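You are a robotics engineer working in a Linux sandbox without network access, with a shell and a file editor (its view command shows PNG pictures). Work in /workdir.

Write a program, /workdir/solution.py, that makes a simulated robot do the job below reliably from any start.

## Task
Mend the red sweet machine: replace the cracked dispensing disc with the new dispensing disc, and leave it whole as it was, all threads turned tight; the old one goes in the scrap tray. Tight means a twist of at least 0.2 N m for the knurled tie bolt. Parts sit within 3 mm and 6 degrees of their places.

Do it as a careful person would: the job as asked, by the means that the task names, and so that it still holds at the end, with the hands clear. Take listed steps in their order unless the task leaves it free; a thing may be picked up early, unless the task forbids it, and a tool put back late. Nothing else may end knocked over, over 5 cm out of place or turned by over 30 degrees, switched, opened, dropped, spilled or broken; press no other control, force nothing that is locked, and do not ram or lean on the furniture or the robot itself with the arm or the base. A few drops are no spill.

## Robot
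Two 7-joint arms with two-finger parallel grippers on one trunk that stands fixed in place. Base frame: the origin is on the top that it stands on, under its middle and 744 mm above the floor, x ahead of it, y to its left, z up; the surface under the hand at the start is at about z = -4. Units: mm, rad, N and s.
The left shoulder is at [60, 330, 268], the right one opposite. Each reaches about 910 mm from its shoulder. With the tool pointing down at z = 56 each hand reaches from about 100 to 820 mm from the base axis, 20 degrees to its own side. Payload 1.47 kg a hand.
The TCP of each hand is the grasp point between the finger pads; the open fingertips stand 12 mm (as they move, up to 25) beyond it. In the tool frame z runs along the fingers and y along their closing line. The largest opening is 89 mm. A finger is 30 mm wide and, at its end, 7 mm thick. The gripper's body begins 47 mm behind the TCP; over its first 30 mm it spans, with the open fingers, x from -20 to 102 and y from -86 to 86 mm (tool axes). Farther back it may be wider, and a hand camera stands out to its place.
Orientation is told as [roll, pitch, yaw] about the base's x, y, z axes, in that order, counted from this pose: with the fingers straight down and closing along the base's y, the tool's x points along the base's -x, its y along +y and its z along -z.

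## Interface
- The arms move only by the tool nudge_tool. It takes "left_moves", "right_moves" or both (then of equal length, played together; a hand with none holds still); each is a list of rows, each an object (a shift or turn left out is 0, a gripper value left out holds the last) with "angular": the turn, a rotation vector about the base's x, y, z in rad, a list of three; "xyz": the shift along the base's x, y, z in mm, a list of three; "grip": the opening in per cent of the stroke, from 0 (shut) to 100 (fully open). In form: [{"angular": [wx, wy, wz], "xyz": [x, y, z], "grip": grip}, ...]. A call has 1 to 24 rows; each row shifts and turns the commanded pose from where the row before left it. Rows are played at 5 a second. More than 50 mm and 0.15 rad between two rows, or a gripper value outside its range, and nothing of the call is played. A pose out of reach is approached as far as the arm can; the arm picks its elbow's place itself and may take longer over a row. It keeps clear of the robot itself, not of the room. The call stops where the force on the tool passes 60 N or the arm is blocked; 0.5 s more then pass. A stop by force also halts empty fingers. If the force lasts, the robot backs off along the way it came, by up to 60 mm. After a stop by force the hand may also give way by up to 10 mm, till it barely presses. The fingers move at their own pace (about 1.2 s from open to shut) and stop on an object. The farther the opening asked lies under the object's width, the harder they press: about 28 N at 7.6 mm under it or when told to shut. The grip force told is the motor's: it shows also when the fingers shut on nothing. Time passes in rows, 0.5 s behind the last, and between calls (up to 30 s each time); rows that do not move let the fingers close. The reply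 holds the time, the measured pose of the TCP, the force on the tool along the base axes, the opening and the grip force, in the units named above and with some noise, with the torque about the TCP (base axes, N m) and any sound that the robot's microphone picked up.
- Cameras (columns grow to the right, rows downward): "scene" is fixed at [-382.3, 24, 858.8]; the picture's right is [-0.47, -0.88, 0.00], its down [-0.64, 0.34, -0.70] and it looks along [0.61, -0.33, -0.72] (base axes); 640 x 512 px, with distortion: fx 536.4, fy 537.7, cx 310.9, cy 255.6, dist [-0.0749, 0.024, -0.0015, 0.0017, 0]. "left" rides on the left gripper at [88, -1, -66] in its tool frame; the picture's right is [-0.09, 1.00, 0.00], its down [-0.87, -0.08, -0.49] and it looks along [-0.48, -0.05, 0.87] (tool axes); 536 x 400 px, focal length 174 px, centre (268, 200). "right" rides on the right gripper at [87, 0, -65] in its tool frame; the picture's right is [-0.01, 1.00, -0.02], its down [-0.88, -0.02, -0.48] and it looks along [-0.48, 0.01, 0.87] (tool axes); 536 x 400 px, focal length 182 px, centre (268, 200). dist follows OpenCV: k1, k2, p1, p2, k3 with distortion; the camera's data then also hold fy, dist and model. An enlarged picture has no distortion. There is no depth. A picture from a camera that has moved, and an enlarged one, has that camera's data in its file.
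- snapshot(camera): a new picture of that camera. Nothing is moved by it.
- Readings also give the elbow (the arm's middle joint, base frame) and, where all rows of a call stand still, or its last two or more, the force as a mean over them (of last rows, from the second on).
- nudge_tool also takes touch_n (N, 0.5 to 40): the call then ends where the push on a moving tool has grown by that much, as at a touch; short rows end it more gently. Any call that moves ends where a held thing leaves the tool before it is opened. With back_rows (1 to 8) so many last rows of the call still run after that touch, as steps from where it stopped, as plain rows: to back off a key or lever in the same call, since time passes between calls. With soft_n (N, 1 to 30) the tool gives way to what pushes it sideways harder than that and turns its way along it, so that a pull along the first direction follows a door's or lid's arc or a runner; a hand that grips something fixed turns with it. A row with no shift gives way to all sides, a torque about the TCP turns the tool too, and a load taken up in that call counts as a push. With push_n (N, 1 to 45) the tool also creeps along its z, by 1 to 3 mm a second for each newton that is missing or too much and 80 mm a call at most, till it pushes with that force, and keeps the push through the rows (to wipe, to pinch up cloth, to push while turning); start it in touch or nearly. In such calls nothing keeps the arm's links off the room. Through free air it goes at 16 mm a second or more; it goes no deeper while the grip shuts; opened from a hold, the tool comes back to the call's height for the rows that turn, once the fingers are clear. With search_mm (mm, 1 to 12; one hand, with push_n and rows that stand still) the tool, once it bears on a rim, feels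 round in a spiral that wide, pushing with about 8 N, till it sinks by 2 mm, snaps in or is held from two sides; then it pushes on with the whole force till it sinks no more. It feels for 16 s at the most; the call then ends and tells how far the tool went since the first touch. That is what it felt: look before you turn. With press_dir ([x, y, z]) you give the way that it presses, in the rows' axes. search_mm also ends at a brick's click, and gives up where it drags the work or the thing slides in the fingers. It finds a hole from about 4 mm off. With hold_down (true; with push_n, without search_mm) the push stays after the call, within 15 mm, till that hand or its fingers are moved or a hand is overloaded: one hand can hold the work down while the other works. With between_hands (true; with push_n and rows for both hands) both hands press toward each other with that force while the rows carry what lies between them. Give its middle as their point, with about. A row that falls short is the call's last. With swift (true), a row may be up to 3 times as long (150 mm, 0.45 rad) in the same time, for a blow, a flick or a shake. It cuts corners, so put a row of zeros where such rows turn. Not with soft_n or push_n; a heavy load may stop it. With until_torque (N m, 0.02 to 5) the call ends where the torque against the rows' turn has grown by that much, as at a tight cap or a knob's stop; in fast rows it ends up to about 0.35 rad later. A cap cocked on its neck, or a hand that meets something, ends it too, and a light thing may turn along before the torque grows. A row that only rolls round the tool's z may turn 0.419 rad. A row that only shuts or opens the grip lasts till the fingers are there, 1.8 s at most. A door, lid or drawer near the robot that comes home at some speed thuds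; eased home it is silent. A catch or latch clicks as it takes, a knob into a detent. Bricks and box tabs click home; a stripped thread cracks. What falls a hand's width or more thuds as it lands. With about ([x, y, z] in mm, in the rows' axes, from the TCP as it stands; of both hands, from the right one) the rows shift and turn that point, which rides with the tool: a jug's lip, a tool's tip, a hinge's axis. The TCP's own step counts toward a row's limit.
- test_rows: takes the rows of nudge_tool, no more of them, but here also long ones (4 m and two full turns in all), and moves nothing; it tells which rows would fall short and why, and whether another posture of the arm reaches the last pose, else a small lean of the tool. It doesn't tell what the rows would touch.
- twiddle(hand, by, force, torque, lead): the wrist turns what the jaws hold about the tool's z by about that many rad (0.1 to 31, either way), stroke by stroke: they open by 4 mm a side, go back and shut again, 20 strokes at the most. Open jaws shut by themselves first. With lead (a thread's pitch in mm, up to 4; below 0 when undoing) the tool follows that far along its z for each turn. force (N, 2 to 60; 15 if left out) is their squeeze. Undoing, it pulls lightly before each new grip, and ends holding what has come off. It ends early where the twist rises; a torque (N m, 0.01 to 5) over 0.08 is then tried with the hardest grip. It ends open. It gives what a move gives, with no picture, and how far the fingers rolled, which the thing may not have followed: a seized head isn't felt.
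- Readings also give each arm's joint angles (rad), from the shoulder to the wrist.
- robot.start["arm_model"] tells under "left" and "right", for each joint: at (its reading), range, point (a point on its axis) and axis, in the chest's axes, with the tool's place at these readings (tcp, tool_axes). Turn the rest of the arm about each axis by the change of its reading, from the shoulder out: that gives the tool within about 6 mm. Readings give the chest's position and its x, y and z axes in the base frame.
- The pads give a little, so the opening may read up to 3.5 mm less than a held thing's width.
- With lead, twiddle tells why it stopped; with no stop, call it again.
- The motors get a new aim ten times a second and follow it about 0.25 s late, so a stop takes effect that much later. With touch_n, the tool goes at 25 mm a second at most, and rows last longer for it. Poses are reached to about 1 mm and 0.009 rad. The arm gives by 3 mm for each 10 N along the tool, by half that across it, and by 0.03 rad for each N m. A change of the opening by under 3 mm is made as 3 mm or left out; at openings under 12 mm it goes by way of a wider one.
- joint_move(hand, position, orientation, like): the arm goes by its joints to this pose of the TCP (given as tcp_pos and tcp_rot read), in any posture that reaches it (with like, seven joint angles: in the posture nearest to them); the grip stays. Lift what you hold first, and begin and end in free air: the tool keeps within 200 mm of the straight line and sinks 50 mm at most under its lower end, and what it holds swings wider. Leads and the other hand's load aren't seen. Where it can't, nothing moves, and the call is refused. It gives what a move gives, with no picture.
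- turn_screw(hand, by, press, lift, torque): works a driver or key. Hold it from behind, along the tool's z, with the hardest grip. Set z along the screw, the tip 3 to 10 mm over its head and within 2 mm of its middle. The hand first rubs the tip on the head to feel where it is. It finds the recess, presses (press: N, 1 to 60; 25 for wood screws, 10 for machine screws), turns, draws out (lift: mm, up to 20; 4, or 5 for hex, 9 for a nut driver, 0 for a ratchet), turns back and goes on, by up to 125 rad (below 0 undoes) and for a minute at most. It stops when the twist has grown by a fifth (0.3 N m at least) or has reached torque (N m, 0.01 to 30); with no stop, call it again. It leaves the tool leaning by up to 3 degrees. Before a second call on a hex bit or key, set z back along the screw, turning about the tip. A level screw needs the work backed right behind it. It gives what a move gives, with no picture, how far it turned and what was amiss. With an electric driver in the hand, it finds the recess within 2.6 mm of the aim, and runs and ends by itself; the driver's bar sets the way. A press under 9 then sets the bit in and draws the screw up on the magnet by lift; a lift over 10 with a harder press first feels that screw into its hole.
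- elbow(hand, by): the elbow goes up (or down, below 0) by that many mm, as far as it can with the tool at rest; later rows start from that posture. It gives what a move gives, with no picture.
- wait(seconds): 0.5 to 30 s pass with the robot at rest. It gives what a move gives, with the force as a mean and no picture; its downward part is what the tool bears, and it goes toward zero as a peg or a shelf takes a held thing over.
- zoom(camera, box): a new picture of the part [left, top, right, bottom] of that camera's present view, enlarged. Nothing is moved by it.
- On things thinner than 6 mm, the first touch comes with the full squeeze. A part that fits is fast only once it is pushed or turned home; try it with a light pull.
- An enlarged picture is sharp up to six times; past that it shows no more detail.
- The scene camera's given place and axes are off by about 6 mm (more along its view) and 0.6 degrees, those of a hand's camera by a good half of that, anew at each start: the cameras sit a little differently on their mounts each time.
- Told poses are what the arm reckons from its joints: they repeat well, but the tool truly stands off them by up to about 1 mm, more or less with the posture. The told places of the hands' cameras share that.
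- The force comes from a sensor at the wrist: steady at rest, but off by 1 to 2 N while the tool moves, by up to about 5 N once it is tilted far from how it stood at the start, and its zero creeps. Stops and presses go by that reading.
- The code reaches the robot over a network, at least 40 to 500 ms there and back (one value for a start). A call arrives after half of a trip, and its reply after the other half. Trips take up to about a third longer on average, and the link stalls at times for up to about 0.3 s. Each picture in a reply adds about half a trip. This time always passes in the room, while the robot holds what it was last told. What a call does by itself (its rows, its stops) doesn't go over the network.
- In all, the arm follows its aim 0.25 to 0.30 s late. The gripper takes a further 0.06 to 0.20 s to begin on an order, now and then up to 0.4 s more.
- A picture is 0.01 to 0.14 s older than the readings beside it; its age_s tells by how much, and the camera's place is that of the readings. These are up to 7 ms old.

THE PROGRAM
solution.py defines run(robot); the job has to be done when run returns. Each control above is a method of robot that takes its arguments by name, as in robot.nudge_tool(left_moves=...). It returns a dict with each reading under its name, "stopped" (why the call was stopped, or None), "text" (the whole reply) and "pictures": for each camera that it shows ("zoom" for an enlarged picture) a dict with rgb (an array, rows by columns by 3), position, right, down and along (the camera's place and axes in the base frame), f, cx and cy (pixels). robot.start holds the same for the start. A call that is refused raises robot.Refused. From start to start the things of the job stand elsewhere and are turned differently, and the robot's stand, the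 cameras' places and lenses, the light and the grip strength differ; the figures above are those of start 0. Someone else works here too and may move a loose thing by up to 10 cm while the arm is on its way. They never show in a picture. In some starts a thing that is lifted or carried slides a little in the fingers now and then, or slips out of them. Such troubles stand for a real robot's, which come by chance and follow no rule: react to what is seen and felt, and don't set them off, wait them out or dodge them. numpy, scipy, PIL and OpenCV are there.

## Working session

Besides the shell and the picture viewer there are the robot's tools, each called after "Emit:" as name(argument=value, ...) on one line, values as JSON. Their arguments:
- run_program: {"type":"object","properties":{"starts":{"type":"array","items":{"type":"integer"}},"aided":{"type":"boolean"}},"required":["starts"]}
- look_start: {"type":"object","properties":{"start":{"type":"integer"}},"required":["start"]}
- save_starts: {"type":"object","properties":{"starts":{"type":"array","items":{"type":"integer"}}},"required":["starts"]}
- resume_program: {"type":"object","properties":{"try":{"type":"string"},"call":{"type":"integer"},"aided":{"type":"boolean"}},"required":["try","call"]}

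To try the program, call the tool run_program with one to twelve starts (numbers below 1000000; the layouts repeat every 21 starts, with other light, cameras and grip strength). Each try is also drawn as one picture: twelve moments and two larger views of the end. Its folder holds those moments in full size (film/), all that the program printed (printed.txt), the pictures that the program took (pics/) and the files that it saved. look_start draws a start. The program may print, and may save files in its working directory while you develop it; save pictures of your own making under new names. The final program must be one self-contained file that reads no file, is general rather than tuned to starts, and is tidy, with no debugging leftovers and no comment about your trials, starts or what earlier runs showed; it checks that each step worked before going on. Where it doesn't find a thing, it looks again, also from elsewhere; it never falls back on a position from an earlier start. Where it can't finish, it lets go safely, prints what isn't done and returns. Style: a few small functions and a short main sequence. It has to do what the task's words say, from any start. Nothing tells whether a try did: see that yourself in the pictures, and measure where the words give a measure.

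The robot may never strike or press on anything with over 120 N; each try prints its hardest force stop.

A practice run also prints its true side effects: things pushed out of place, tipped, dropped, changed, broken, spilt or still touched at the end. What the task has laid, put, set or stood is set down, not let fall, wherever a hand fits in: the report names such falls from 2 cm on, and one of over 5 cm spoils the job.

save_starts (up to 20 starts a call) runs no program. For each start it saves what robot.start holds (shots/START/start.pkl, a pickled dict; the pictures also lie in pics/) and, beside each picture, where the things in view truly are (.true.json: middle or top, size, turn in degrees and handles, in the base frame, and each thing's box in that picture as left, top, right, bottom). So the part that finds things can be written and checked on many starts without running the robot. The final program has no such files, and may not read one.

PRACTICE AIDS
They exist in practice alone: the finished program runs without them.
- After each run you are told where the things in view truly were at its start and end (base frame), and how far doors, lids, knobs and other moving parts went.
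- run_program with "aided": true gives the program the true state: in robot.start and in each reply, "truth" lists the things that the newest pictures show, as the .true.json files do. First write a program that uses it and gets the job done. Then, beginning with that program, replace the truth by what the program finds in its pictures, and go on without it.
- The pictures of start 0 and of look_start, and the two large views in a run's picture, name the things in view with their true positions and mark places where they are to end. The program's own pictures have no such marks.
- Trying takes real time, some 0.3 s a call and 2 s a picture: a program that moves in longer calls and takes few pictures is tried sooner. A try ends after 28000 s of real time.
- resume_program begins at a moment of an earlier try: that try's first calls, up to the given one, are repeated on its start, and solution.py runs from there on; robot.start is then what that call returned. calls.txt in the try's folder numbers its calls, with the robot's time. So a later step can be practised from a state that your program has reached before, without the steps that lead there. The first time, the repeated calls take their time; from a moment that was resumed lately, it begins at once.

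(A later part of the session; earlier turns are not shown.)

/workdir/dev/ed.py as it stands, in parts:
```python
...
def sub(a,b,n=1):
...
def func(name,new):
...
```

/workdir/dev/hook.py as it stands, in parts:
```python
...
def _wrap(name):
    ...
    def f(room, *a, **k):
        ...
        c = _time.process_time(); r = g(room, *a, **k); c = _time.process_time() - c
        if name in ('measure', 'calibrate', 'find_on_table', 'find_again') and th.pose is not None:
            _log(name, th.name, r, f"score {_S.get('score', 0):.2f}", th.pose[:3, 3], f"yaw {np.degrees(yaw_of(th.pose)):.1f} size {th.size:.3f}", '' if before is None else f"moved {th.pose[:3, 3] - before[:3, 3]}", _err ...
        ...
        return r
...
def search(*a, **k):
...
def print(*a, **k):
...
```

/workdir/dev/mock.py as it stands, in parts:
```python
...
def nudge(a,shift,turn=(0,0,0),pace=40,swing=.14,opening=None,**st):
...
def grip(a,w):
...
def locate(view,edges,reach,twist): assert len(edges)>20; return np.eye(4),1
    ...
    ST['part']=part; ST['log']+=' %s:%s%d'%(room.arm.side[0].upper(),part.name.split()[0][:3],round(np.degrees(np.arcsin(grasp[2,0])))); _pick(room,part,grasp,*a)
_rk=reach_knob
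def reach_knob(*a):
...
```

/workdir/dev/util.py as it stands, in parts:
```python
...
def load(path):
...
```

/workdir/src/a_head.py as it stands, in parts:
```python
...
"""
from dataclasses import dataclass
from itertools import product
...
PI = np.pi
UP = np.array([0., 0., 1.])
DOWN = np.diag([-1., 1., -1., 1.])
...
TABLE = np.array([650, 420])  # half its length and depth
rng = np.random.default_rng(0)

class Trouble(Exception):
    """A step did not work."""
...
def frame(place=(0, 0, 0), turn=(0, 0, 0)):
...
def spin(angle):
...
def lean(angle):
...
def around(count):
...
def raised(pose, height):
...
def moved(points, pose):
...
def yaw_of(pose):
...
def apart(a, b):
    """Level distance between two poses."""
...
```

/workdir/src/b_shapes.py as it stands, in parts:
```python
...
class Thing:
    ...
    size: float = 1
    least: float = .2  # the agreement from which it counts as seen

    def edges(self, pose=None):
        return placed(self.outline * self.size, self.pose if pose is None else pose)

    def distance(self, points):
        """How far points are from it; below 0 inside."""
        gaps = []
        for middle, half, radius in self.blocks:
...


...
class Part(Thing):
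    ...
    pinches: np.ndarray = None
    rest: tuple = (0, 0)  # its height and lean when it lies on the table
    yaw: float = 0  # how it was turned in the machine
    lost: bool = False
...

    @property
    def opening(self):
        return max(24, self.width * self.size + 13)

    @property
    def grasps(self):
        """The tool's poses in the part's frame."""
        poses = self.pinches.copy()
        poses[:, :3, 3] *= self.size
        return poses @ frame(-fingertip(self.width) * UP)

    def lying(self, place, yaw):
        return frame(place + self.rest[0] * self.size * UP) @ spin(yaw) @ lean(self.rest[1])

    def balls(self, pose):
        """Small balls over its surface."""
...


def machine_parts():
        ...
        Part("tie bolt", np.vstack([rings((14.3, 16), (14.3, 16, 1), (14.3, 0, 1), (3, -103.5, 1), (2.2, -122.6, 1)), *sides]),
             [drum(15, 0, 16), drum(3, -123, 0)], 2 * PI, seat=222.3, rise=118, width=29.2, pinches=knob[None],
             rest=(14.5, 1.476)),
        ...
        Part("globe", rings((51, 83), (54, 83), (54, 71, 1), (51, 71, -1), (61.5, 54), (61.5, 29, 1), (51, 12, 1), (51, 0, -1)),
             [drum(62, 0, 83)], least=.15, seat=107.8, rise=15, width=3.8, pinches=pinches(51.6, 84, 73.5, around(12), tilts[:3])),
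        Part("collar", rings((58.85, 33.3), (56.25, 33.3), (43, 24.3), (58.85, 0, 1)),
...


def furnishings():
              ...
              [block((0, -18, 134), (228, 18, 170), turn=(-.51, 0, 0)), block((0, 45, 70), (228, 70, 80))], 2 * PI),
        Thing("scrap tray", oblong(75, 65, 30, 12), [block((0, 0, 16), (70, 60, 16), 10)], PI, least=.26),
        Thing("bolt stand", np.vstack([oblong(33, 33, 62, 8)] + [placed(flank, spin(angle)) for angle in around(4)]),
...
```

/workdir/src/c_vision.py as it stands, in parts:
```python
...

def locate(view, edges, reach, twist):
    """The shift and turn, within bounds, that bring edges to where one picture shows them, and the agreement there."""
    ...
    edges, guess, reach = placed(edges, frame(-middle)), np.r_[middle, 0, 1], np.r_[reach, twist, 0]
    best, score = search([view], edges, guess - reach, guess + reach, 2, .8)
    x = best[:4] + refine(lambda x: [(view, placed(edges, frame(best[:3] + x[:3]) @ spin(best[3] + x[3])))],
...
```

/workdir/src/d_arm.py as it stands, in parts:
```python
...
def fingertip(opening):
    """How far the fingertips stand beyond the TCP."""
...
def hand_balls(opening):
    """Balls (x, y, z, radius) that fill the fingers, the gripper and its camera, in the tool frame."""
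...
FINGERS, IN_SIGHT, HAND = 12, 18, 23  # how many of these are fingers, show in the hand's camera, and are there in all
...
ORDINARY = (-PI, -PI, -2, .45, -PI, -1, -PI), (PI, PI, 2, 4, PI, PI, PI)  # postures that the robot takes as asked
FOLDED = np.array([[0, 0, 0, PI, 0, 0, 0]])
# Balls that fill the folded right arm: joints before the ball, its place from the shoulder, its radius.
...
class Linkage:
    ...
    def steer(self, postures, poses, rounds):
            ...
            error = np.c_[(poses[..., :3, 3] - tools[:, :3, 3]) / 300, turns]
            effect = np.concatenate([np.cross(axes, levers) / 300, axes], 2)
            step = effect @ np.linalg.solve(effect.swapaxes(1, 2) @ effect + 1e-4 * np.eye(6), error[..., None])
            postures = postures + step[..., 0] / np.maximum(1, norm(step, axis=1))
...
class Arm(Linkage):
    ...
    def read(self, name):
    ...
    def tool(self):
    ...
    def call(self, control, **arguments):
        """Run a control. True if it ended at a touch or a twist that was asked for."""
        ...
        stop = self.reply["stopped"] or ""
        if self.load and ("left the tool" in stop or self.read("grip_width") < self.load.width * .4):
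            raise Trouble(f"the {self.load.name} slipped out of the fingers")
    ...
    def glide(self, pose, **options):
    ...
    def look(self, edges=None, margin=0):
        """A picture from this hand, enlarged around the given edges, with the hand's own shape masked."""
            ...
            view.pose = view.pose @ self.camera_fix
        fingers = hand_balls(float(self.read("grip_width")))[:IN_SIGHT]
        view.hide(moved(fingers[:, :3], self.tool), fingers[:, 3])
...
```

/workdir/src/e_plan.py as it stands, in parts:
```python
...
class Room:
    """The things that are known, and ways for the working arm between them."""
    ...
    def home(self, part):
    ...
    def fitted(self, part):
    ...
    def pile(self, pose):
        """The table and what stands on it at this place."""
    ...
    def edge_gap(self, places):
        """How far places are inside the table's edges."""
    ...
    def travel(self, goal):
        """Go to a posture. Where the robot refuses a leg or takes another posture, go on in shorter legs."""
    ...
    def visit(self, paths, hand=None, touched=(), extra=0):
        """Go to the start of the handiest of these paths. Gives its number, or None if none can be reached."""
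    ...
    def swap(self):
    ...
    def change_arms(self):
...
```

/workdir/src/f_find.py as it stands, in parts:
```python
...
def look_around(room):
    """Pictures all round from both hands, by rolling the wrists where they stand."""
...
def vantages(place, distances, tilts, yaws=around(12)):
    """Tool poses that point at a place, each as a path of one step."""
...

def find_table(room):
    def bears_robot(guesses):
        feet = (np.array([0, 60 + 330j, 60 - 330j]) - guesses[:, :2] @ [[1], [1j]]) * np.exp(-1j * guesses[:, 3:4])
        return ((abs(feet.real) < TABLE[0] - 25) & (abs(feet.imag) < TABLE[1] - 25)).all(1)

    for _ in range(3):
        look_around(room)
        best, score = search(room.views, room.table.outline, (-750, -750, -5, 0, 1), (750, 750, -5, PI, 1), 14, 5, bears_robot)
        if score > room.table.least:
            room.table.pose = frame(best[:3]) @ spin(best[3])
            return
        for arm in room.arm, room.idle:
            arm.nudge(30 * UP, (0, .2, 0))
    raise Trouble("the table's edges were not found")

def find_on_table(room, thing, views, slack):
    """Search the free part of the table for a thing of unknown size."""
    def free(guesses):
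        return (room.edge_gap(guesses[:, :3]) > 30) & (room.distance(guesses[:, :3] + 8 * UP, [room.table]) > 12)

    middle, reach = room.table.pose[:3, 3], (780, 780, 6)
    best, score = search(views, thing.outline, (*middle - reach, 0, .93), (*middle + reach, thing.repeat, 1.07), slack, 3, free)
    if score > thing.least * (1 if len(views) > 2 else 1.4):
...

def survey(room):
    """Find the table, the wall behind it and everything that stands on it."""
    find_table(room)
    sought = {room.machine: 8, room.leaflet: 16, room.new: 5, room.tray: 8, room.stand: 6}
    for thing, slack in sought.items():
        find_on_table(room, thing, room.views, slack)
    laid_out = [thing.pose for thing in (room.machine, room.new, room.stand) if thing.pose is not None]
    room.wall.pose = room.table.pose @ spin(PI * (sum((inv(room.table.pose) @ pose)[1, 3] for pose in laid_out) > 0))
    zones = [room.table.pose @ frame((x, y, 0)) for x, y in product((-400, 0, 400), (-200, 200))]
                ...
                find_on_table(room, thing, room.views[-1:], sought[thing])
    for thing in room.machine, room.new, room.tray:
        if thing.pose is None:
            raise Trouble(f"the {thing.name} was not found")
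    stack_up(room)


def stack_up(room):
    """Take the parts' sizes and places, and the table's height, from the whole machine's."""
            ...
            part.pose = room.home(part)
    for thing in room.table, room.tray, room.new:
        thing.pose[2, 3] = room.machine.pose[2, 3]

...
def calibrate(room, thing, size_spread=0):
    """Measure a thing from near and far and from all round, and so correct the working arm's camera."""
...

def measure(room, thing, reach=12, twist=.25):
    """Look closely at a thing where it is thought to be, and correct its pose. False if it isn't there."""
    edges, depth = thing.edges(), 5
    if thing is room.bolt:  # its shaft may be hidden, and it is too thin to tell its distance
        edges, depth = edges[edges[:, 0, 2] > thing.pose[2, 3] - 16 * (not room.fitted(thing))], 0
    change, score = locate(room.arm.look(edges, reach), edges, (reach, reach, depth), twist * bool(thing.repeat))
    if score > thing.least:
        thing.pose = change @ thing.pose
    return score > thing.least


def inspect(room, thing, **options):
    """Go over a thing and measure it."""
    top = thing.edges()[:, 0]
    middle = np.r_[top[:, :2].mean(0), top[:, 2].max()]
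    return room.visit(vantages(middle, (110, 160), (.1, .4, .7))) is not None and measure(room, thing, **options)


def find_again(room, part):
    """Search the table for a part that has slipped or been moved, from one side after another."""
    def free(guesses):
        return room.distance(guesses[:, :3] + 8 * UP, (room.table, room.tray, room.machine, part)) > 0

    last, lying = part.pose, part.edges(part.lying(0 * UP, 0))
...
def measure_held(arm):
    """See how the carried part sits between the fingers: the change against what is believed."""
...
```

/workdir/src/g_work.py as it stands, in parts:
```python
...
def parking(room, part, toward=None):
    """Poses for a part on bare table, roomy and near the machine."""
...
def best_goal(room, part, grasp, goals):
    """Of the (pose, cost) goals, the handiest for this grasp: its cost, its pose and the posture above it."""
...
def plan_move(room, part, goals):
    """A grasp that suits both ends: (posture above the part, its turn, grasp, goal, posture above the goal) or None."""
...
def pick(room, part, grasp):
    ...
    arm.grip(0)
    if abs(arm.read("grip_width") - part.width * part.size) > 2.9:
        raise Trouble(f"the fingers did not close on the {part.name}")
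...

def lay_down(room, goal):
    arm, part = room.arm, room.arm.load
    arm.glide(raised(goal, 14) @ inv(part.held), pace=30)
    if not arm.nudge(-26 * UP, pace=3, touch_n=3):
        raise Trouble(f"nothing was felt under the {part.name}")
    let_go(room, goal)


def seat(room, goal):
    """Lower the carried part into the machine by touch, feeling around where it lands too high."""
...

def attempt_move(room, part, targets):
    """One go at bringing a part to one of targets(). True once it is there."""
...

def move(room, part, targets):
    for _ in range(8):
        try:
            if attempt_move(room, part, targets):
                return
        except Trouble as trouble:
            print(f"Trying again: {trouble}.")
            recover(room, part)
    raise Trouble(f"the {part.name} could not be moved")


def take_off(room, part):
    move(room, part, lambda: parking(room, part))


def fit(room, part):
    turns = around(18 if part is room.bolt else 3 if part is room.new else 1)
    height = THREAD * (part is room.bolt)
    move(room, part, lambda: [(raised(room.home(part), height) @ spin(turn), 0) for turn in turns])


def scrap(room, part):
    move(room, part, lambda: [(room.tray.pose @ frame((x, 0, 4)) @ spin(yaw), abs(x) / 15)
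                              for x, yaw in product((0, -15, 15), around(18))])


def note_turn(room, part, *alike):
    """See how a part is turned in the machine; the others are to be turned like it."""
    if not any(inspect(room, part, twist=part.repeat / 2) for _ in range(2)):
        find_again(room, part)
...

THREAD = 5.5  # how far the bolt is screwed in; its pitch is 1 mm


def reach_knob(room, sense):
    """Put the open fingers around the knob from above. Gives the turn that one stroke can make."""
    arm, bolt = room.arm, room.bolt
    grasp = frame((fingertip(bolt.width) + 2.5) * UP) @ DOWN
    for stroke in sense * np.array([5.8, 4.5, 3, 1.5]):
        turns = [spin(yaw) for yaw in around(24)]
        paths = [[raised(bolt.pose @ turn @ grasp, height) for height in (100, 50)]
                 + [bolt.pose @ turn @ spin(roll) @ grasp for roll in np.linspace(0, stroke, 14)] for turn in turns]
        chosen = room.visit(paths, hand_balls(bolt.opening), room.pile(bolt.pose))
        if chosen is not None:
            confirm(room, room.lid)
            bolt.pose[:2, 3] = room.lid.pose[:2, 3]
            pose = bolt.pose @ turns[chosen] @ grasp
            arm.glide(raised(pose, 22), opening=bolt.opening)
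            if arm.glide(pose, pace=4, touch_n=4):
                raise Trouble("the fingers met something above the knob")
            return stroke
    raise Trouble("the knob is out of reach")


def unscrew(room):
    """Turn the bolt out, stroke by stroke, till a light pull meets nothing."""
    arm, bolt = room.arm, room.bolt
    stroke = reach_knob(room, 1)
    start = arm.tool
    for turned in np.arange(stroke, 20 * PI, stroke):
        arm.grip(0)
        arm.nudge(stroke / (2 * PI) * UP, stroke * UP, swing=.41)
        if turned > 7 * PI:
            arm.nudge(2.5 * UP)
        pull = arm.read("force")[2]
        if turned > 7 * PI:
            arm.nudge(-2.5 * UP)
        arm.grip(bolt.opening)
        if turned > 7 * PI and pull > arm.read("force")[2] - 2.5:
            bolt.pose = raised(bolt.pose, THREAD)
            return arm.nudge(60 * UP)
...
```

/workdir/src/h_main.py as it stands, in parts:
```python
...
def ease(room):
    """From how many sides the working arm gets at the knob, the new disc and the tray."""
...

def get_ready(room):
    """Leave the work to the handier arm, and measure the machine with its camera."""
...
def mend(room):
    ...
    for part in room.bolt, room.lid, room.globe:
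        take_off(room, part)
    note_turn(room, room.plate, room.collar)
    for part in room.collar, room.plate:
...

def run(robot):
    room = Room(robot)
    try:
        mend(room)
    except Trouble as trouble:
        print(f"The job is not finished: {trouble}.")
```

```bash
cd /workdir; cat > /tmp/e.py <<'E'
import sys; sys.path.insert(0,'dev')
from ed import *
# --- shapes
sub('''    least: float = .2  # the agreement from which it counts as seen

''','''    least: float = .2  # the agreement from which it counts as seen
    loose: float = .8  # how closely it keeps to its outline
    rest: tuple = (0, 0)  # its height and lean when it lies on the table

    def lying(self, place, yaw):
        return frame(place + self.rest[0] * self.size * UP) @ spin(yaw) @ lean(self.rest[1])

''')
sub('''    rest: tuple = (0, 0)  # its height and lean when it lies on the table
    yaw''','    yaw')
sub('''    def lying(self, place, yaw):
        return frame(place + self.rest[0] * self.size * UP) @ spin(yaw) @ lean(self.rest[1])

    def balls''','    def balls')
sub('PI, least=.26)','PI, least=.26, loose=3)')
sub('least=.15, seat=107.8','least=.13, seat=107.8')
sub('def locate(view, edges, reach, twist):','def locate(view, edges, reach, twist, fine=.8):')
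sub('guess - reach, guess + reach, 2, .8)','guess - reach, guess + reach, 2.5 * fine, fine)')
# --- arm: the last joint does the rolling
sub('''            effect = np.concatenate([np.cross(axes, levers) / 300, axes], 2)
            step = effect @''','''            effect = np.concatenate([np.cross(axes, levers) / 300, axes], 2) * READINESS
            step = READINESS * effect @''')
sub('''FOLDED = np.array''','''READINESS = np.c_[[1, 1, 1, 1, 1, 1, 4]]  # the robot leaves rolls of the tool to the last joint
FOLDED = np.array''')
sub('''    @property
    def hand(self):
        balls = hand_balls(float(self.read("grip_width")))''','''    @property
    def opening(self):
        return float(self.read("grip_width"))

    @property
    def holding(self):
        return self.load is not None and self.opening > self.load.width * .4

    @property
    def hand(self):
        balls = hand_balls(self.opening)''')
sub('''("left the tool" in stop or self.read("grip_width") < self.load.width * .4)''','''("left the tool" in stop or not self.holding)''')
sub('hand_balls(float(self.read("grip_width")))[:IN_SIGHT]','hand_balls(self.opening)[:IN_SIGHT]')
sub('abs(arm.read("grip_width") - part.width','abs(arm.opening - part.width')
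# --- finding
func('find_table','''
def find_table(room):
    def bears_robot(guesses):
        feet = (np.array([0, 60 + 330j, 60 - 330j]) - guesses[:, :2] @ [[1], [1j]]) * np.exp(-1j * guesses[:, 3:4])
        return ((abs(feet.real) < TABLE[0] - 25) & (abs(feet.imag) < TABLE[1] - 25)).all(1)

    look_around(room)
    best, score = search(room.views, room.table.outline, (-750, -750, -5, 0, 1), (750, 750, -5, PI, 1), 14, 5, bears_robot)
    if score < room.table.least:
        for arm in room.arm, room.idle:
            arm.nudge(20 * UP, (0, .1, 0))
        raise Trouble("the table's edges were not found")
    room.table.pose = frame(best[:3]) @ spin(best[3])
''')
sub('''        return (room.edge_gap(guesses[:, :3]) > 30) & (room''','''        return (room.edge_gap(guesses[:, :3]) > border) & (room''')
sub('''    middle, reach = room.table.pose[:3, 3], (780, 780, 6)
''','''    middle, reach, border = room.table.pose[:3, 3], (780, 780, 6), 1.3 * norm(thing.outline[:, 0, :2], axis=1).mean()
''')
sub('def survey(room):','def look_for(room, machine):')
sub('''    sought = {room.machine: 8,''','''    sought = {machine: 8,''')
sub('''    for thing, slack in sought.items():
        find_on_table(room, thing, room.views, slack)
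    laid_out = [thing.pose for thing in (room.machine,''','''    for thing, slack in sought.items():
        if thing.pose is None:
            find_on_table(room, thing, room.views, slack)
    laid_out = [thing.pose for thing in (machine,''')
sub('for thing in room.machine, room.new, room.tray:','for thing in machine, room.new, room.tray:')
func('measure','''
def measure(room, thing, reach=12, twist=.25):
    """Look closely at a thing where it is thought to be, and correct its pose. False if it isn't there."""
    edges, depth = thing.edges(), 5
    if thing is room.bolt:  # its shaft may be hidden, and it is too thin to tell its distance
        edges, depth = edges[edges[:, 0, 2] > thing.pose[2, 3] - 16 * (not room.fitted(thing))], 0
    change, score = locate(room.arm.look(edges, reach), edges, (reach, reach, depth), twist * bool(thing.repeat), thing.loose)
    if score < 1.3 * thing.least:
        return False
    thing.pose = change @ thing.pose
    if thing in room.parts[1:] and abs(thing.pose[2, 3] - room.home(thing)[2, 3]) < 4:
        follow(room, thing)
    return True


def follow(room, part):
    """Correct the machine's place by that of a part that sits in it."""
    off = part.pose[:2, 3] - room.machine.pose[:2, 3]
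    play = min(.6, norm(off) / 2) if part.repeat else 4
    for thing in room.pile(room.machine.pose)[1:]:
        if thing is not part:
            thing.pose[:2, 3] += off * max(0, 1 - play / (norm(off) + 1e-9))
''')
func('find_again','''
def find_again(room, thing):
    """Search for a thing that has slipped or been moved, ever more widely and from one side after another."""
    def free(guesses):
        return room.distance(guesses[:, :3] + 8 * UP, (room.table, room.tray, room.machine, thing)) > 0

    last, lying = thing.pose, thing.edges(thing.lying(0 * UP, 0))
    middle = np.r_[last[:2, 3], room.table.pose[2, 3]]
    for attempt, reach in enumerate((170, 170, 300, 500, 700)):
        room.visit(vantages(middle, (280, 360), (0, .25, .5)), extra=rng.uniform(0, 4, 72))
        best, score = search([room.arm.look()], lying, (*middle - (reach, reach, 0), 0, 1),
                             (*middle + (reach, reach, 4), thing.repeat, 1), 4 + thing.loose, 1 + thing.loose, free)
        thing.pose = thing.lying(best[:3], best[3] if thing.repeat else yaw_of(last))
        if score > thing.least * .7 and inspect(room, thing):
            return
        thing.pose = last
        if last[2, 3] > middle[2] + 60 and inspect(room, thing, reach=20 + 25 * attempt, twist=thing.repeat / 2):
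            return
    raise Trouble(f"the {thing.name} is lost")


def make_sure(room, thing, **options):
    if not inspect(room, thing, **options):
        find_again(room, thing)
''')
# --- work
func('lay_down','''
def lay_down(room, goal):
    arm, part = room.arm, room.arm.load
    pose = goal @ inv(part.held)
    arm.glide(raised(pose, 45), pace=30)
    if not arm.nudge(-60 * UP, pace=3, touch_n=3) or arm.tool[2, 3] > pose[2, 3] + 20:
        raise Trouble(f"the place for the {part.name} is not as it was seen")
    let_go(room, goal)
''')
func('confirm','''
def confirm(room, part):
    if not measure(room, part):
        part.lost = True
        raise Trouble(f"the {part.name} is not where it should be")
''')
func('recover','''
def recover(room):
    """After a mishap: get the hand clear, and put down what it still holds."""
    arm, part = room.arm, room.arm.load
    if part:
        under = arm.tool @ part.held
        part.pose, part.lost = part.lying(np.r_[under[:2, 3], room.table.pose[2, 3]], yaw_of(under)), True
        if room.fitted(part):
            part.pose = room.home(part)
    if not arm.holding:
        arm.grip(np.clip(arm.opening + 13, 24, 89))
    for _ in range(5):
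        if min(room.distance(moved(arm.hand[:, :3], arm.tool), [room.wall]) - arm.hand[:, 3]) < 15:
            arm.nudge(40 * UP, pace=15)
    if arm.holding:
        cost, goal, above = best_goal(room, part, inv(part.held), parking(room, part))
        if cost == np.inf:
            arm.nudge(-400 * UP, pace=4, touch_n=3)
            return let_go(room, part.pose)
        room.travel(above)
        lay_down(room, goal)
''')
func('attempt_move','')
func('move','''
def move(room, part, targets):
    """Bring a part to one of targets(), or nearer to them. True once it is there."""
    if part.lost:
        find_again(room, part)
    plan = plan_move(room, part, targets())
    if not plan:
        room.change_arms()
        plan = plan_move(room, part, targets())
    direct = bool(plan)
    plan = plan or plan_move(room, part, parking(room, part, targets()[0][0]))
    if not plan:
        return False
    if room.arm.camera_fix is None:
        calibrate(room, part)
        return False
    posture, turn, grasp, goal, above = plan
    part.pose = part.pose @ turn
    room.travel(posture)
    confirm(room, part)
    pick(room, part, grasp)
    room.travel(above)
    part.held = inv(part.seen) @ measure_held(room.arm) @ part.held
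    fitting = apart(goal, room.machine.pose) < 30
    (seat if fitting else lay_down)(room, goal)
    confirm(room, part)
    square = part is room.bolt or abs(yaw_of(inv(goal) @ part.pose)) < .07
    return square and abs(part.pose[2, 3] - goal[2, 3]) < 3.5 if fitting else direct
''')
sub('''    if not measure(room, part):
        part.lost = True
''','''    part.lost = not measure(room, part)
    if part.lost:
''')
func('take_off','''
def take_off(room, part):
    return move(room, part, lambda: parking(room, part))
''')
func('fit','''
def fit(room, part):
    turns = around(18 if part is room.bolt else 3 if part is room.new else 1)
    return move(room, part, lambda: [(room.home(part) @ spin(turn), 0) for turn in turns])
''')
func('scrap','''
def scrap(room, part):
    make_sure(room, room.tray)
    move(room, part, lambda: [(room.tray.pose @ frame((x, 0, 4)) @ spin(yaw), abs(x) / 15)
                              for x, yaw in product((0, -15, 15), around(18))])
    make_sure(room, room.tray)
    return all(abs((inv(room.tray.pose) @ part.pose)[:3, 3]) < (35, 25, 13))
''')
func('note_turn','''
def note_turn_of(room, part):
    """See how a part is turned in the machine. The collar is turned like the plate, the new disc like the old."""
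    make_sure(room, part, twist=part.repeat / 2)
    for each in part, room.new if part is room.old else room.collar:
        each.yaw = yaw_of(part.pose)
        if room.fitted(each):
            each.pose = frame(each.pose[:3, 3]) @ spin(each.yaw)
    return True
''')
func('reach_knob','''
def reach_knob(room, sense):
    """Put the open fingers around the knob from above. Gives the turn that one stroke can make."""
    arm, bolt = room.arm, room.bolt
    grasp = frame((fingertip(bolt.width) + 2.5) * UP) @ DOWN
    if room.lid.lost:
        find_again(room, room.lid)
    for stroke in sense * np.array([5.6, 4.5, 3, 1.5]):
        turns = [spin(yaw) for yaw in around(36)]
        paths = [[raised(bolt.pose @ turn @ grasp, height) for height in (100, 50)]
                 + [bolt.pose @ turn @ spin(roll) @ grasp for roll in np.linspace(0, stroke, 14)] for turn in turns]
        chosen = room.visit(paths, hand_balls(bolt.opening), room.pile(bolt.pose))
        if chosen is not None:
            confirm(room, room.lid)
            bolt.pose[:2, 3] = room.machine.pose[:2, 3]
            descend(arm, bolt, bolt.pose @ turns[chosen] @ grasp)
            return stroke
    room.change_arms()
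    calibrate(room, room.lid)
    raise Trouble("the knob was out of reach")


def strokes(room, sense):
    """Take hold of the knob for stroke after stroke. Gives each stroke's turn, and the turns made before it."""
    arm, bolt = room.arm, room.bolt
    longest = reach_knob(room, sense)
    start, turns = arm.tool, 0
    for stroke in [sense * 1.5] + [longest] * int(5 + 7 * 2 * PI / abs(longest)):  # a quarter turn centres the knob
        arm.grip(0)
        roll = arm.posture[6]
        yield stroke * UP, turns
        arm.grip(bolt.opening)
        turns += abs(arm.posture[6] - roll) / (2 * PI)
        arm.nudge(0 * UP, (arm.posture[6] - roll) * UP, swing=.41)
        arm.glide(raised(start, sense * min(THREAD, turns)))
''')
func('unscrew','''
def unscrew(room, bolt):
    """Turn the bolt out till a light pull meets nothing."""
    arm = room.arm
    for stroke, turns in strokes(room, 1):
        if turns > 4.5:
            slack = arm.read("force")[2]
            arm.nudge(2.5 * UP)
            pull = slack - arm.read("force")[2]
            arm.nudge(-2.5 * UP)
            if pull < 3:
                let_go(room, bolt, room.home(bolt))
                return True
        if turns:
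            arm.nudge(stroke / (2 * PI), stroke, swing=.41)
        else:
            arm.nudge(0 * UP, stroke, push_n=HOLD_DOWN)
    return False
''')
func('tighten','''
def tighten(room, bolt):
    """Screw the bolt in and twist it tight. Where its thread does not take, set it in anew."""
    arm, snug, twists = room.arm, False, [.26, .3, .35]
    for stroke, turns in strokes(room, -1):
        if snug and turns < 3:
            break
        if snug and twist_tight(arm, twists):
            let_go(room, bolt, raised(room.home(bolt), -THREAD))
            return True
        snug = not snug and arm.nudge(0 * UP, stroke, swing=.3 if turns < 3.5 else .16, push_n=3, until_torque=.13)
    let_go(room, bolt, bolt.pose)
    if snug:
        unscrew(room, bolt)
    fit(room, bolt)
    return False


def twist_tight(arm, twists):
    """Try the last of these twists (N m); once the fingers have slipped at them all, use their hardest grip."""
    if twists:
        return arm.nudge(0 * UP, -.7 * UP, swing=.03, push_n=HOLD_DOWN, until_torque=twists.pop())
    return arm.call("twiddle", hand=arm.side, by=.4, force=40, torque=.26, lead=1)
''')
sub('''THREAD = 5.5  # how far the bolt is screwed in; its pitch is 1 mm


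''','')
sub('''rng = np.random''','''THREAD = 5.5  # how far the tie bolt screws in; its pitch is 1 mm
HOLD_DOWN = 9  # the push (N) that keeps the machine from turning with the bolt
rng = np.random''')
sub('seat=222.3, rise=118','seat=222.3 + THREAD, rise=118')
sub('''    for thing in room.table, room.tray, room.new:
''','''    room.bolt.pose[2, 3] -= THREAD
    for thing in room.table, room.tray, room.new:
''')
func('pick','''
def descend(arm, part, pose):
    """Bring the open fingers down around a part, by touch once they are close."""
    arm.glide(raised(pose, 22), opening=part.opening)
    if arm.glide(pose, pace=4, touch_n=4):
        if arm.tool[2, 3] > pose[2, 3] + 3.5:
            raise Trouble(f"the fingers met something above the {part.name}")
        arm.nudge(2 * UP)


def pick(room, part, grasp):
    """From above a part: go down, take it and lift it."""
    arm, over = room.arm, room.arm.tool[2, 3]
    descend(arm, part, part.pose @ grasp)
    arm.grip(0)
    if abs(arm.opening - part.width * part.size) > 2.9:
        part.lost = True
        raise Trouble(f"the fingers did not close on the {part.name}")
    part.held, arm.load = inv(arm.tool) @ part.pose, part
    part.held[1, 3] = inv(grasp)[1, 3]
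    part.seen = measure_held(arm)
    arm.nudge((over - arm.tool[2, 3]) * UP, pace=14)
''')
func('let_go','''
def let_go(room, part, pose):
    """Open, note where the part now is, and rise."""
    part.pose = pose
    room.arm.grip(part.opening)
    room.arm.nudge(110 * UP, pace=30)
''')
sub('let_go(room, goal)','let_go(room, part, goal)',2)
sub('let_go(room, part.pose)','let_go(room, part, part.pose)')
sub('''            raise Trouble(f"the {thing.name} was not found")
    stack_up(room)
''','''            raise Trouble(f"the {thing.name} was not found")
    stack_up(room)
    return True
''')
func('get_ready','''
def size_up(room, machine):
    """Leave the work to the handier arm, and measure the machine with its camera."""
    room.change_arms()
    first = ease(room)
    room.change_arms()
    if ease(room) < first:
        room.swap()
    calibrate(room, machine, .05)
    stack_up(room)
    for thing in room.new, room.tray:
        make_sure(room, thing, reach=20)
    return True
''')
func('mend','''
def persist(room, step, thing):
    """Take a step till it has worked, clearing up after each mishap."""
    for _ in range(8):
        try:
            if step(room, thing):
                return True
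        except Trouble as trouble:
            print(f"Trying again: {trouble}.")
            for _ in range(3):
                with suppress(Trouble):
                    recover(room)
                    break
    return False
''')
func('run','''
def run(robot):
    room = Room(robot)
    bolt, lid, globe, collar, plate, old, new = room.parts
    steps = [(look_for, room.machine), (size_up, room.machine), (unscrew, bolt),
             (take_off, bolt), (take_off, lid), (take_off, globe), (note_turn_of, plate),
             (take_off, collar), (take_off, plate), (note_turn_of, old), (scrap, old),
             *((fit, part) for part in (new, plate, collar, globe, lid, bolt)), (tighten, bolt)]
    while steps and persist(room, *steps[0]):
        steps.pop(0)
    for step, thing in steps:
        print("Not done:", step.__name__.replace("_", " "), "the", thing.name)
''')
sub('from dataclasses','from contextlib import suppress\nfrom dataclasses')
E
python3 /tmp/e.py && cat src/h_main.py | head -5
```

```text
# ---------------------------------------------------------------- the job

def ease(room):
    """From how many sides the working arm gets at the knob, the new disc and the tray."""
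    return np.prod([.1 + np.isfinite(room.entries(vantages(raised(thing.pose, 30)[:3, 3], (20, 100), (0, .6)),
```

```bash
cd /workdir; ls; ls src dev; wc -l src/*; cat src/a_head.py src/b_shapes.py
```

```text
__pycache__
dev
mont.py
pics
runs
shots
solution.py
src
start0
dev:
base.py
both.sh
build.sh
cal10.npy
dbg_route.py
ed.py
fit0.py
hook.py
jumps.py
kin0.py
lib.py
limit.py
mkresume.py
mock.py
model10.py
sq.sh
tight.py
util.py

src:
a_head.py
b_shapes.py
c_vision.py
d_arm.py
e_plan.py
f_find.py
g_work.py
h_main.py
   68 src/a_head.py
  158 src/b_shapes.py
  128 src/c_vision.py
  170 src/d_arm.py
  146 src/e_plan.py
  175 src/f_find.py
  276 src/g_work.py
   49 src/h_main.py
 1170 total
"""Mend the red sweet machine: take it apart, swap the dispensing disc, build it up again.

Lengths are in mm and angles in rad. A pose is a 4 x 4 matrix in the base frame.
"""
from contextlib import suppress
from dataclasses import dataclass
from itertools import product

import cv2
import numpy as np
from numpy.linalg import inv, norm
from scipy.optimize import least_squares
from scipy.sparse.csgraph import dijkstra
from scipy.spatial.transform import Rotation

PI = np.pi
UP = np.array([0., 0., 1.])
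DOWN = np.diag([-1., 1., -1., 1.])
SIDES = ("left", "right")
TABLE = np.array([650, 420])  # half its length and depth
THREAD = 5.5  # how far the tie bolt screws in; its pitch is 1 mm
HOLD_DOWN = 9  # the push (N) that keeps the machine from turning with the bolt
rng = np.random.default_rng(0)


class Trouble(Exception):
    """A step did not work."""


class Refusal(Trouble):
    """A move could not be made."""


def frame(place=(0, 0, 0), turn=(0, 0, 0)):
    pose = np.eye(4)
    pose[:3, :3], pose[:3, 3] = Rotation.from_rotvec(turn).as_matrix(), place
    return pose


def spin(angle):
    return frame(turn=angle * UP)


def lean(angle):
    return frame(turn=(0, angle, 0))


def around(count):
    return np.linspace(0, 2 * PI, count, endpoint=False)


def raised(pose, height):
    return frame(height * UP) @ pose


def moved(points, pose):
    return points @ pose[:3, :3].T.astype(points.dtype) + pose[:3, 3].astype(points.dtype)


def yaw_of(pose):
    return np.arctan2(-pose[0, 1], pose[1, 1])


def apart(a, b):
    """Level distance between two poses."""
    return norm(a[..., :2, 3] - b[..., :2, 3], axis=-1)


# ---------------------------------------------------------------- what the things look like
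# An outline is a list of edge points: place, direction of the edge, side from which it shows.

def ring(radius, z, facing=0, at=(0, 0)):
    """A level circle that shows from above (facing 0), from outside (1) or from inside (-1)."""
    angles = around(int(10 + radius * .8))
    out = np.stack([np.cos(angles), np.sin(angles), 0 * angles], 1)
    return np.stack([radius * out + (*at, z), np.cross(UP, out), facing * out + (not facing) * UP], 1)


def rings(*circles):
    return np.vstack([ring(*circle) for circle in circles])


def lines(corners, gap, facing=UP):
    """Straight edges from corner to corner."""
    edges = []
    for a, b in zip(np.array(corners[:-1], float), corners[1:]):
        count = max(2, round(norm(b - a) / gap))
        edges += [(a + (b - a) * (k + .5) / count, (b - a) / norm(b - a), facing) for k in range(count)]
    return np.array(edges)


def oblong(x, y, z, gap):
    return lines([(x, y, z), (-x, y, z), (-x, -y, z), (x, -y, z), (x, y, z)], gap)


def placed(outline, pose):
    edges = outline @ pose[:3, :3].T
    edges[:, 0] += pose[:3, 3]
    return edges


def holes(radius, z, out, angles):
    return np.vstack([placed(ring(radius, z, at=(0, -out)), spin(angle)) for angle in angles])


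def block(middle, half, radius=0, turn=(0, 0, 0)):
    """A solid to keep clear of: a box whose upright edges are rounded outward by `radius`."""
    return frame(middle, turn), np.float32(half), radius


def drum(radius, foot, top):
    return block((0, 0, (foot + top) / 2), (0, 0, (top - foot) / 2), radius)


def pinches(out, top, floor, angles, tilts):
    """Poses of the fingertips on a rim or stud `out` from a part's axis, reaching down to `floor`."""
    return np.array([spin(angle) @ frame((0, -out, top)) @ spin(flip) @ lean(tilt) @ DOWN
                     @ frame(UP * (top - floor - 14 * abs(np.sin(tilt))) / np.cos(tilt))
                     for angle, flip, tilt in product(angles, (0, PI) if out else (0,), tilts)])


@dataclass(eq=False)
class Thing:
    """Something in the room. Its measures are those of middling size, and `size` scales them."""
    name: str
    outline: np.ndarray
    blocks: list
    repeat: float = 0  # the turn after which it looks the same again; 0 for a round thing
    pose: np.ndarray = None
    size: float = 1
    least: float = .2  # the agreement from which it counts as seen
    loose: float = .8  # how closely it keeps to its outline
    rest: tuple = (0, 0)  # its height and lean when it lies on the table

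    def lying(self, place, yaw):
        return frame(place + self.rest[0] * self.size * UP) @ spin(yaw) @ lean(self.rest[1])

    def edges(self, pose=None):
        return placed(self.outline * self.size, self.pose if pose is None else pose)

    def distance(self, points):
        """How far points are from it; below 0 inside."""
        gaps = []
        for middle, half, radius in self.blocks:
            x, y, z = np.moveaxis(abs(moved(moved(points, inv(self.pose)) / self.size, inv(middle))) - half, -1, 0)
            side = np.hypot(np.maximum(x, 0), np.maximum(y, 0)) + np.minimum(np.maximum(x, y), 0) - radius
            gaps.append(np.hypot(np.maximum(side, 0), np.maximum(z, 0)) + np.minimum(np.maximum(side, z), 0))
        return np.min(gaps, 0) * self.size


@dataclass(eq=False)
class Part(Thing):
    """A part of the machine."""
    seat: float = 0  # its height over the table when it is fitted
    rise: float = 0  # how far it has to rise to come free
    width: float = 0  # between the fingers
    pinches: np.ndarray = None
    yaw: float = 0  # how it was turned in the machine
    lost: bool = False
    held: np.ndarray = None  # its pose in the tool frame while it is carried
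    seen: np.ndarray = None  # how far off that the camera showed it when it was taken

    @property
    def opening(self):
        return max(24, self.width * self.size + 13)

    @property
    def grasps(self):
        """The tool's poses in the part's frame."""
        poses = self.pinches.copy()
        poses[:, :3, 3] *= self.size
        return poses @ frame(-fingertip(self.width) * UP)

    def balls(self, pose):
        """Small balls over its surface."""
        points = [moved(placed(ring(radius, z)[::5], middle)[:, 0] * self.size, pose)
                  for middle, half, radius in self.blocks for z in np.linspace(-1, 1, 2 + int(half[2] / 20)) * half[2]]
        return np.pad(np.vstack(points), ((0, 0), (0, 1)), constant_values=3)


def machine_parts():
    """The bolt, lid, globe, collar, brush plate and the two discs."""
    tilts = (0, -.3, .3, -.55, .55, .75)
    sides = [lines([(0, y * sign, low), (0, y * sign, high)], 4, (-1, 0, 0))
             for y, low, high in ((3, -123, -2), (14.5, 1, 15)) for sign in (1, -1)]
    knob = frame(8 * UP) @ lean(-.87) @ DOWN @ frame(6.5 * UP)
    disc = dict(outline=np.vstack([rings((40.5, 11.7), (12.8, 28.4), (8.1, 28.4)), holes(10.1, 11.7, 27, around(3))]),
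                blocks=[drum(41, 0, 12), drum(13, 12, 29)], repeat=2 * PI / 3, seat=83.2, rise=31, width=24.5,
                pinches=pinches(0, 31, 15, around(12), tilts))
    return (
        Part("tie bolt", np.vstack([rings((14.3, 16), (14.3, 16, 1), (14.3, 0, 1), (3, -103.5, 1), (2.2, -122.6, 1)), *sides]),
             [drum(15, 0, 16), drum(3, -123, 0)], 2 * PI, seat=222.3 + THREAD, rise=118, width=29.2, pinches=knob[None],
             rest=(14.5, 1.476)),
        Part("lid", rings((56.75, 10.8), (13.7, 38.5), (5.2, 38.5)), [drum(57, 0, 22), drum(14, 22, 39)],
             seat=183.8, rise=8, width=26, pinches=pinches(0, 41, 27.5, around(12), tilts[:3])),
        Part("globe", rings((51, 83), (54, 83), (54, 71, 1), (51, 71, -1), (61.5, 54), (61.5, 29, 1), (51, 12, 1), (51, 0, -1)),
             [drum(62, 0, 83)], least=.13, seat=107.8, rise=15, width=3.8, pinches=pinches(51.6, 84, 73.5, around(12), tilts[:3])),
        Part("collar", rings((58.85, 33.3), (56.25, 33.3), (43, 24.3), (58.85, 0, 1)),
             [drum(59, 0, 34)], seat=83.3, rise=40, width=17,
             pinches=pinches(49.5, 33, 19, (-2.3, -1.9, -1.5, 1.5, 1.9, 2.3), tilts[:3])),
        Part("brush plate", np.vstack([rings((45.8, 4), (14, 4)), holes(10.5, 4, 28.85, (-1.92, 1.92)),
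                                       placed(oblong(12.4, 8.8, 25.6, 4), frame((0, -29.9, 0)))]), [drum(46, 0, 26)],
             2 * PI, seat=96.8, rise=15, width=17, pinches=pinches(29.9, 26, 16, [0], tilts[:5])),
        Part("cracked disc", **disc), Part("new disc", **disc))


def furnishings():
    """The table, wall, leaflet, scrap tray, bolt stand, machine body and the robot's own fixed parts."""
    board = [(-215, -99, 0), (215, -99, 0), (215, 54, 272), (-215, 54, 272), (-215, -99, 0)]
    rulings = [lines([(-200, y, z), (200, y, z)], 50, (0, -.87, .5)) for y, z in ((-52, 87), (-4, 165))]
    flank = lines([(33, -33, 62), (33, -33, 0), (33, 33, 0), (33, 33, 62)], 20, (1, 0, 0))
    neighbours = [lines([(x, -380, 0), (x, 380, 0)], 50) for x in (-710, 710)]
    return (
        Thing("table", np.vstack([oblong(*TABLE, 0, 35), *neighbours]), [block((0, 0, -500), (3e3, 3e3, 500))], PI, least=.15),
        Thing("wall", None, [block((0, 895, 0), (3e3, 500, 3e3))] + [block((x, 0, 0), (500, 420, 300)) for x in (-1300, 1300)]),
        Thing("leaflet", np.vstack([lines(board, 30), *rulings]),
              [block((0, -18, 134), (228, 18, 170), turn=(-.51, 0, 0)), block((0, 45, 70), (228, 70, 80))], 2 * PI),
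        Thing("scrap tray", oblong(75, 65, 30, 12), [block((0, 0, 16), (70, 60, 16), 10)], PI, least=.26, loose=3),
        Thing("bolt stand", np.vstack([oblong(33, 33, 62, 8)] + [placed(flank, spin(angle)) for angle in around(4)]),
              [drum(55, 0, 75)], PI / 2),
        Thing("machine", rings((56.75, 194.6), (14.3, 238.3)), [drum(98, 0, 70), drum(78, 0, 84), drum(51, 84, 106)]),
        Thing("robot", None, [drum(54, 0, 100), block((-15, 0, 115), (45, 18, 42), 18),
                              block((-135, 0, 610), (0, 0, 520), 26, (0, -.264, 0))]
              + [block((60, y, 0), (80, 70, 8)) for y in (-330, 330)], pose=np.eye(4)))
```

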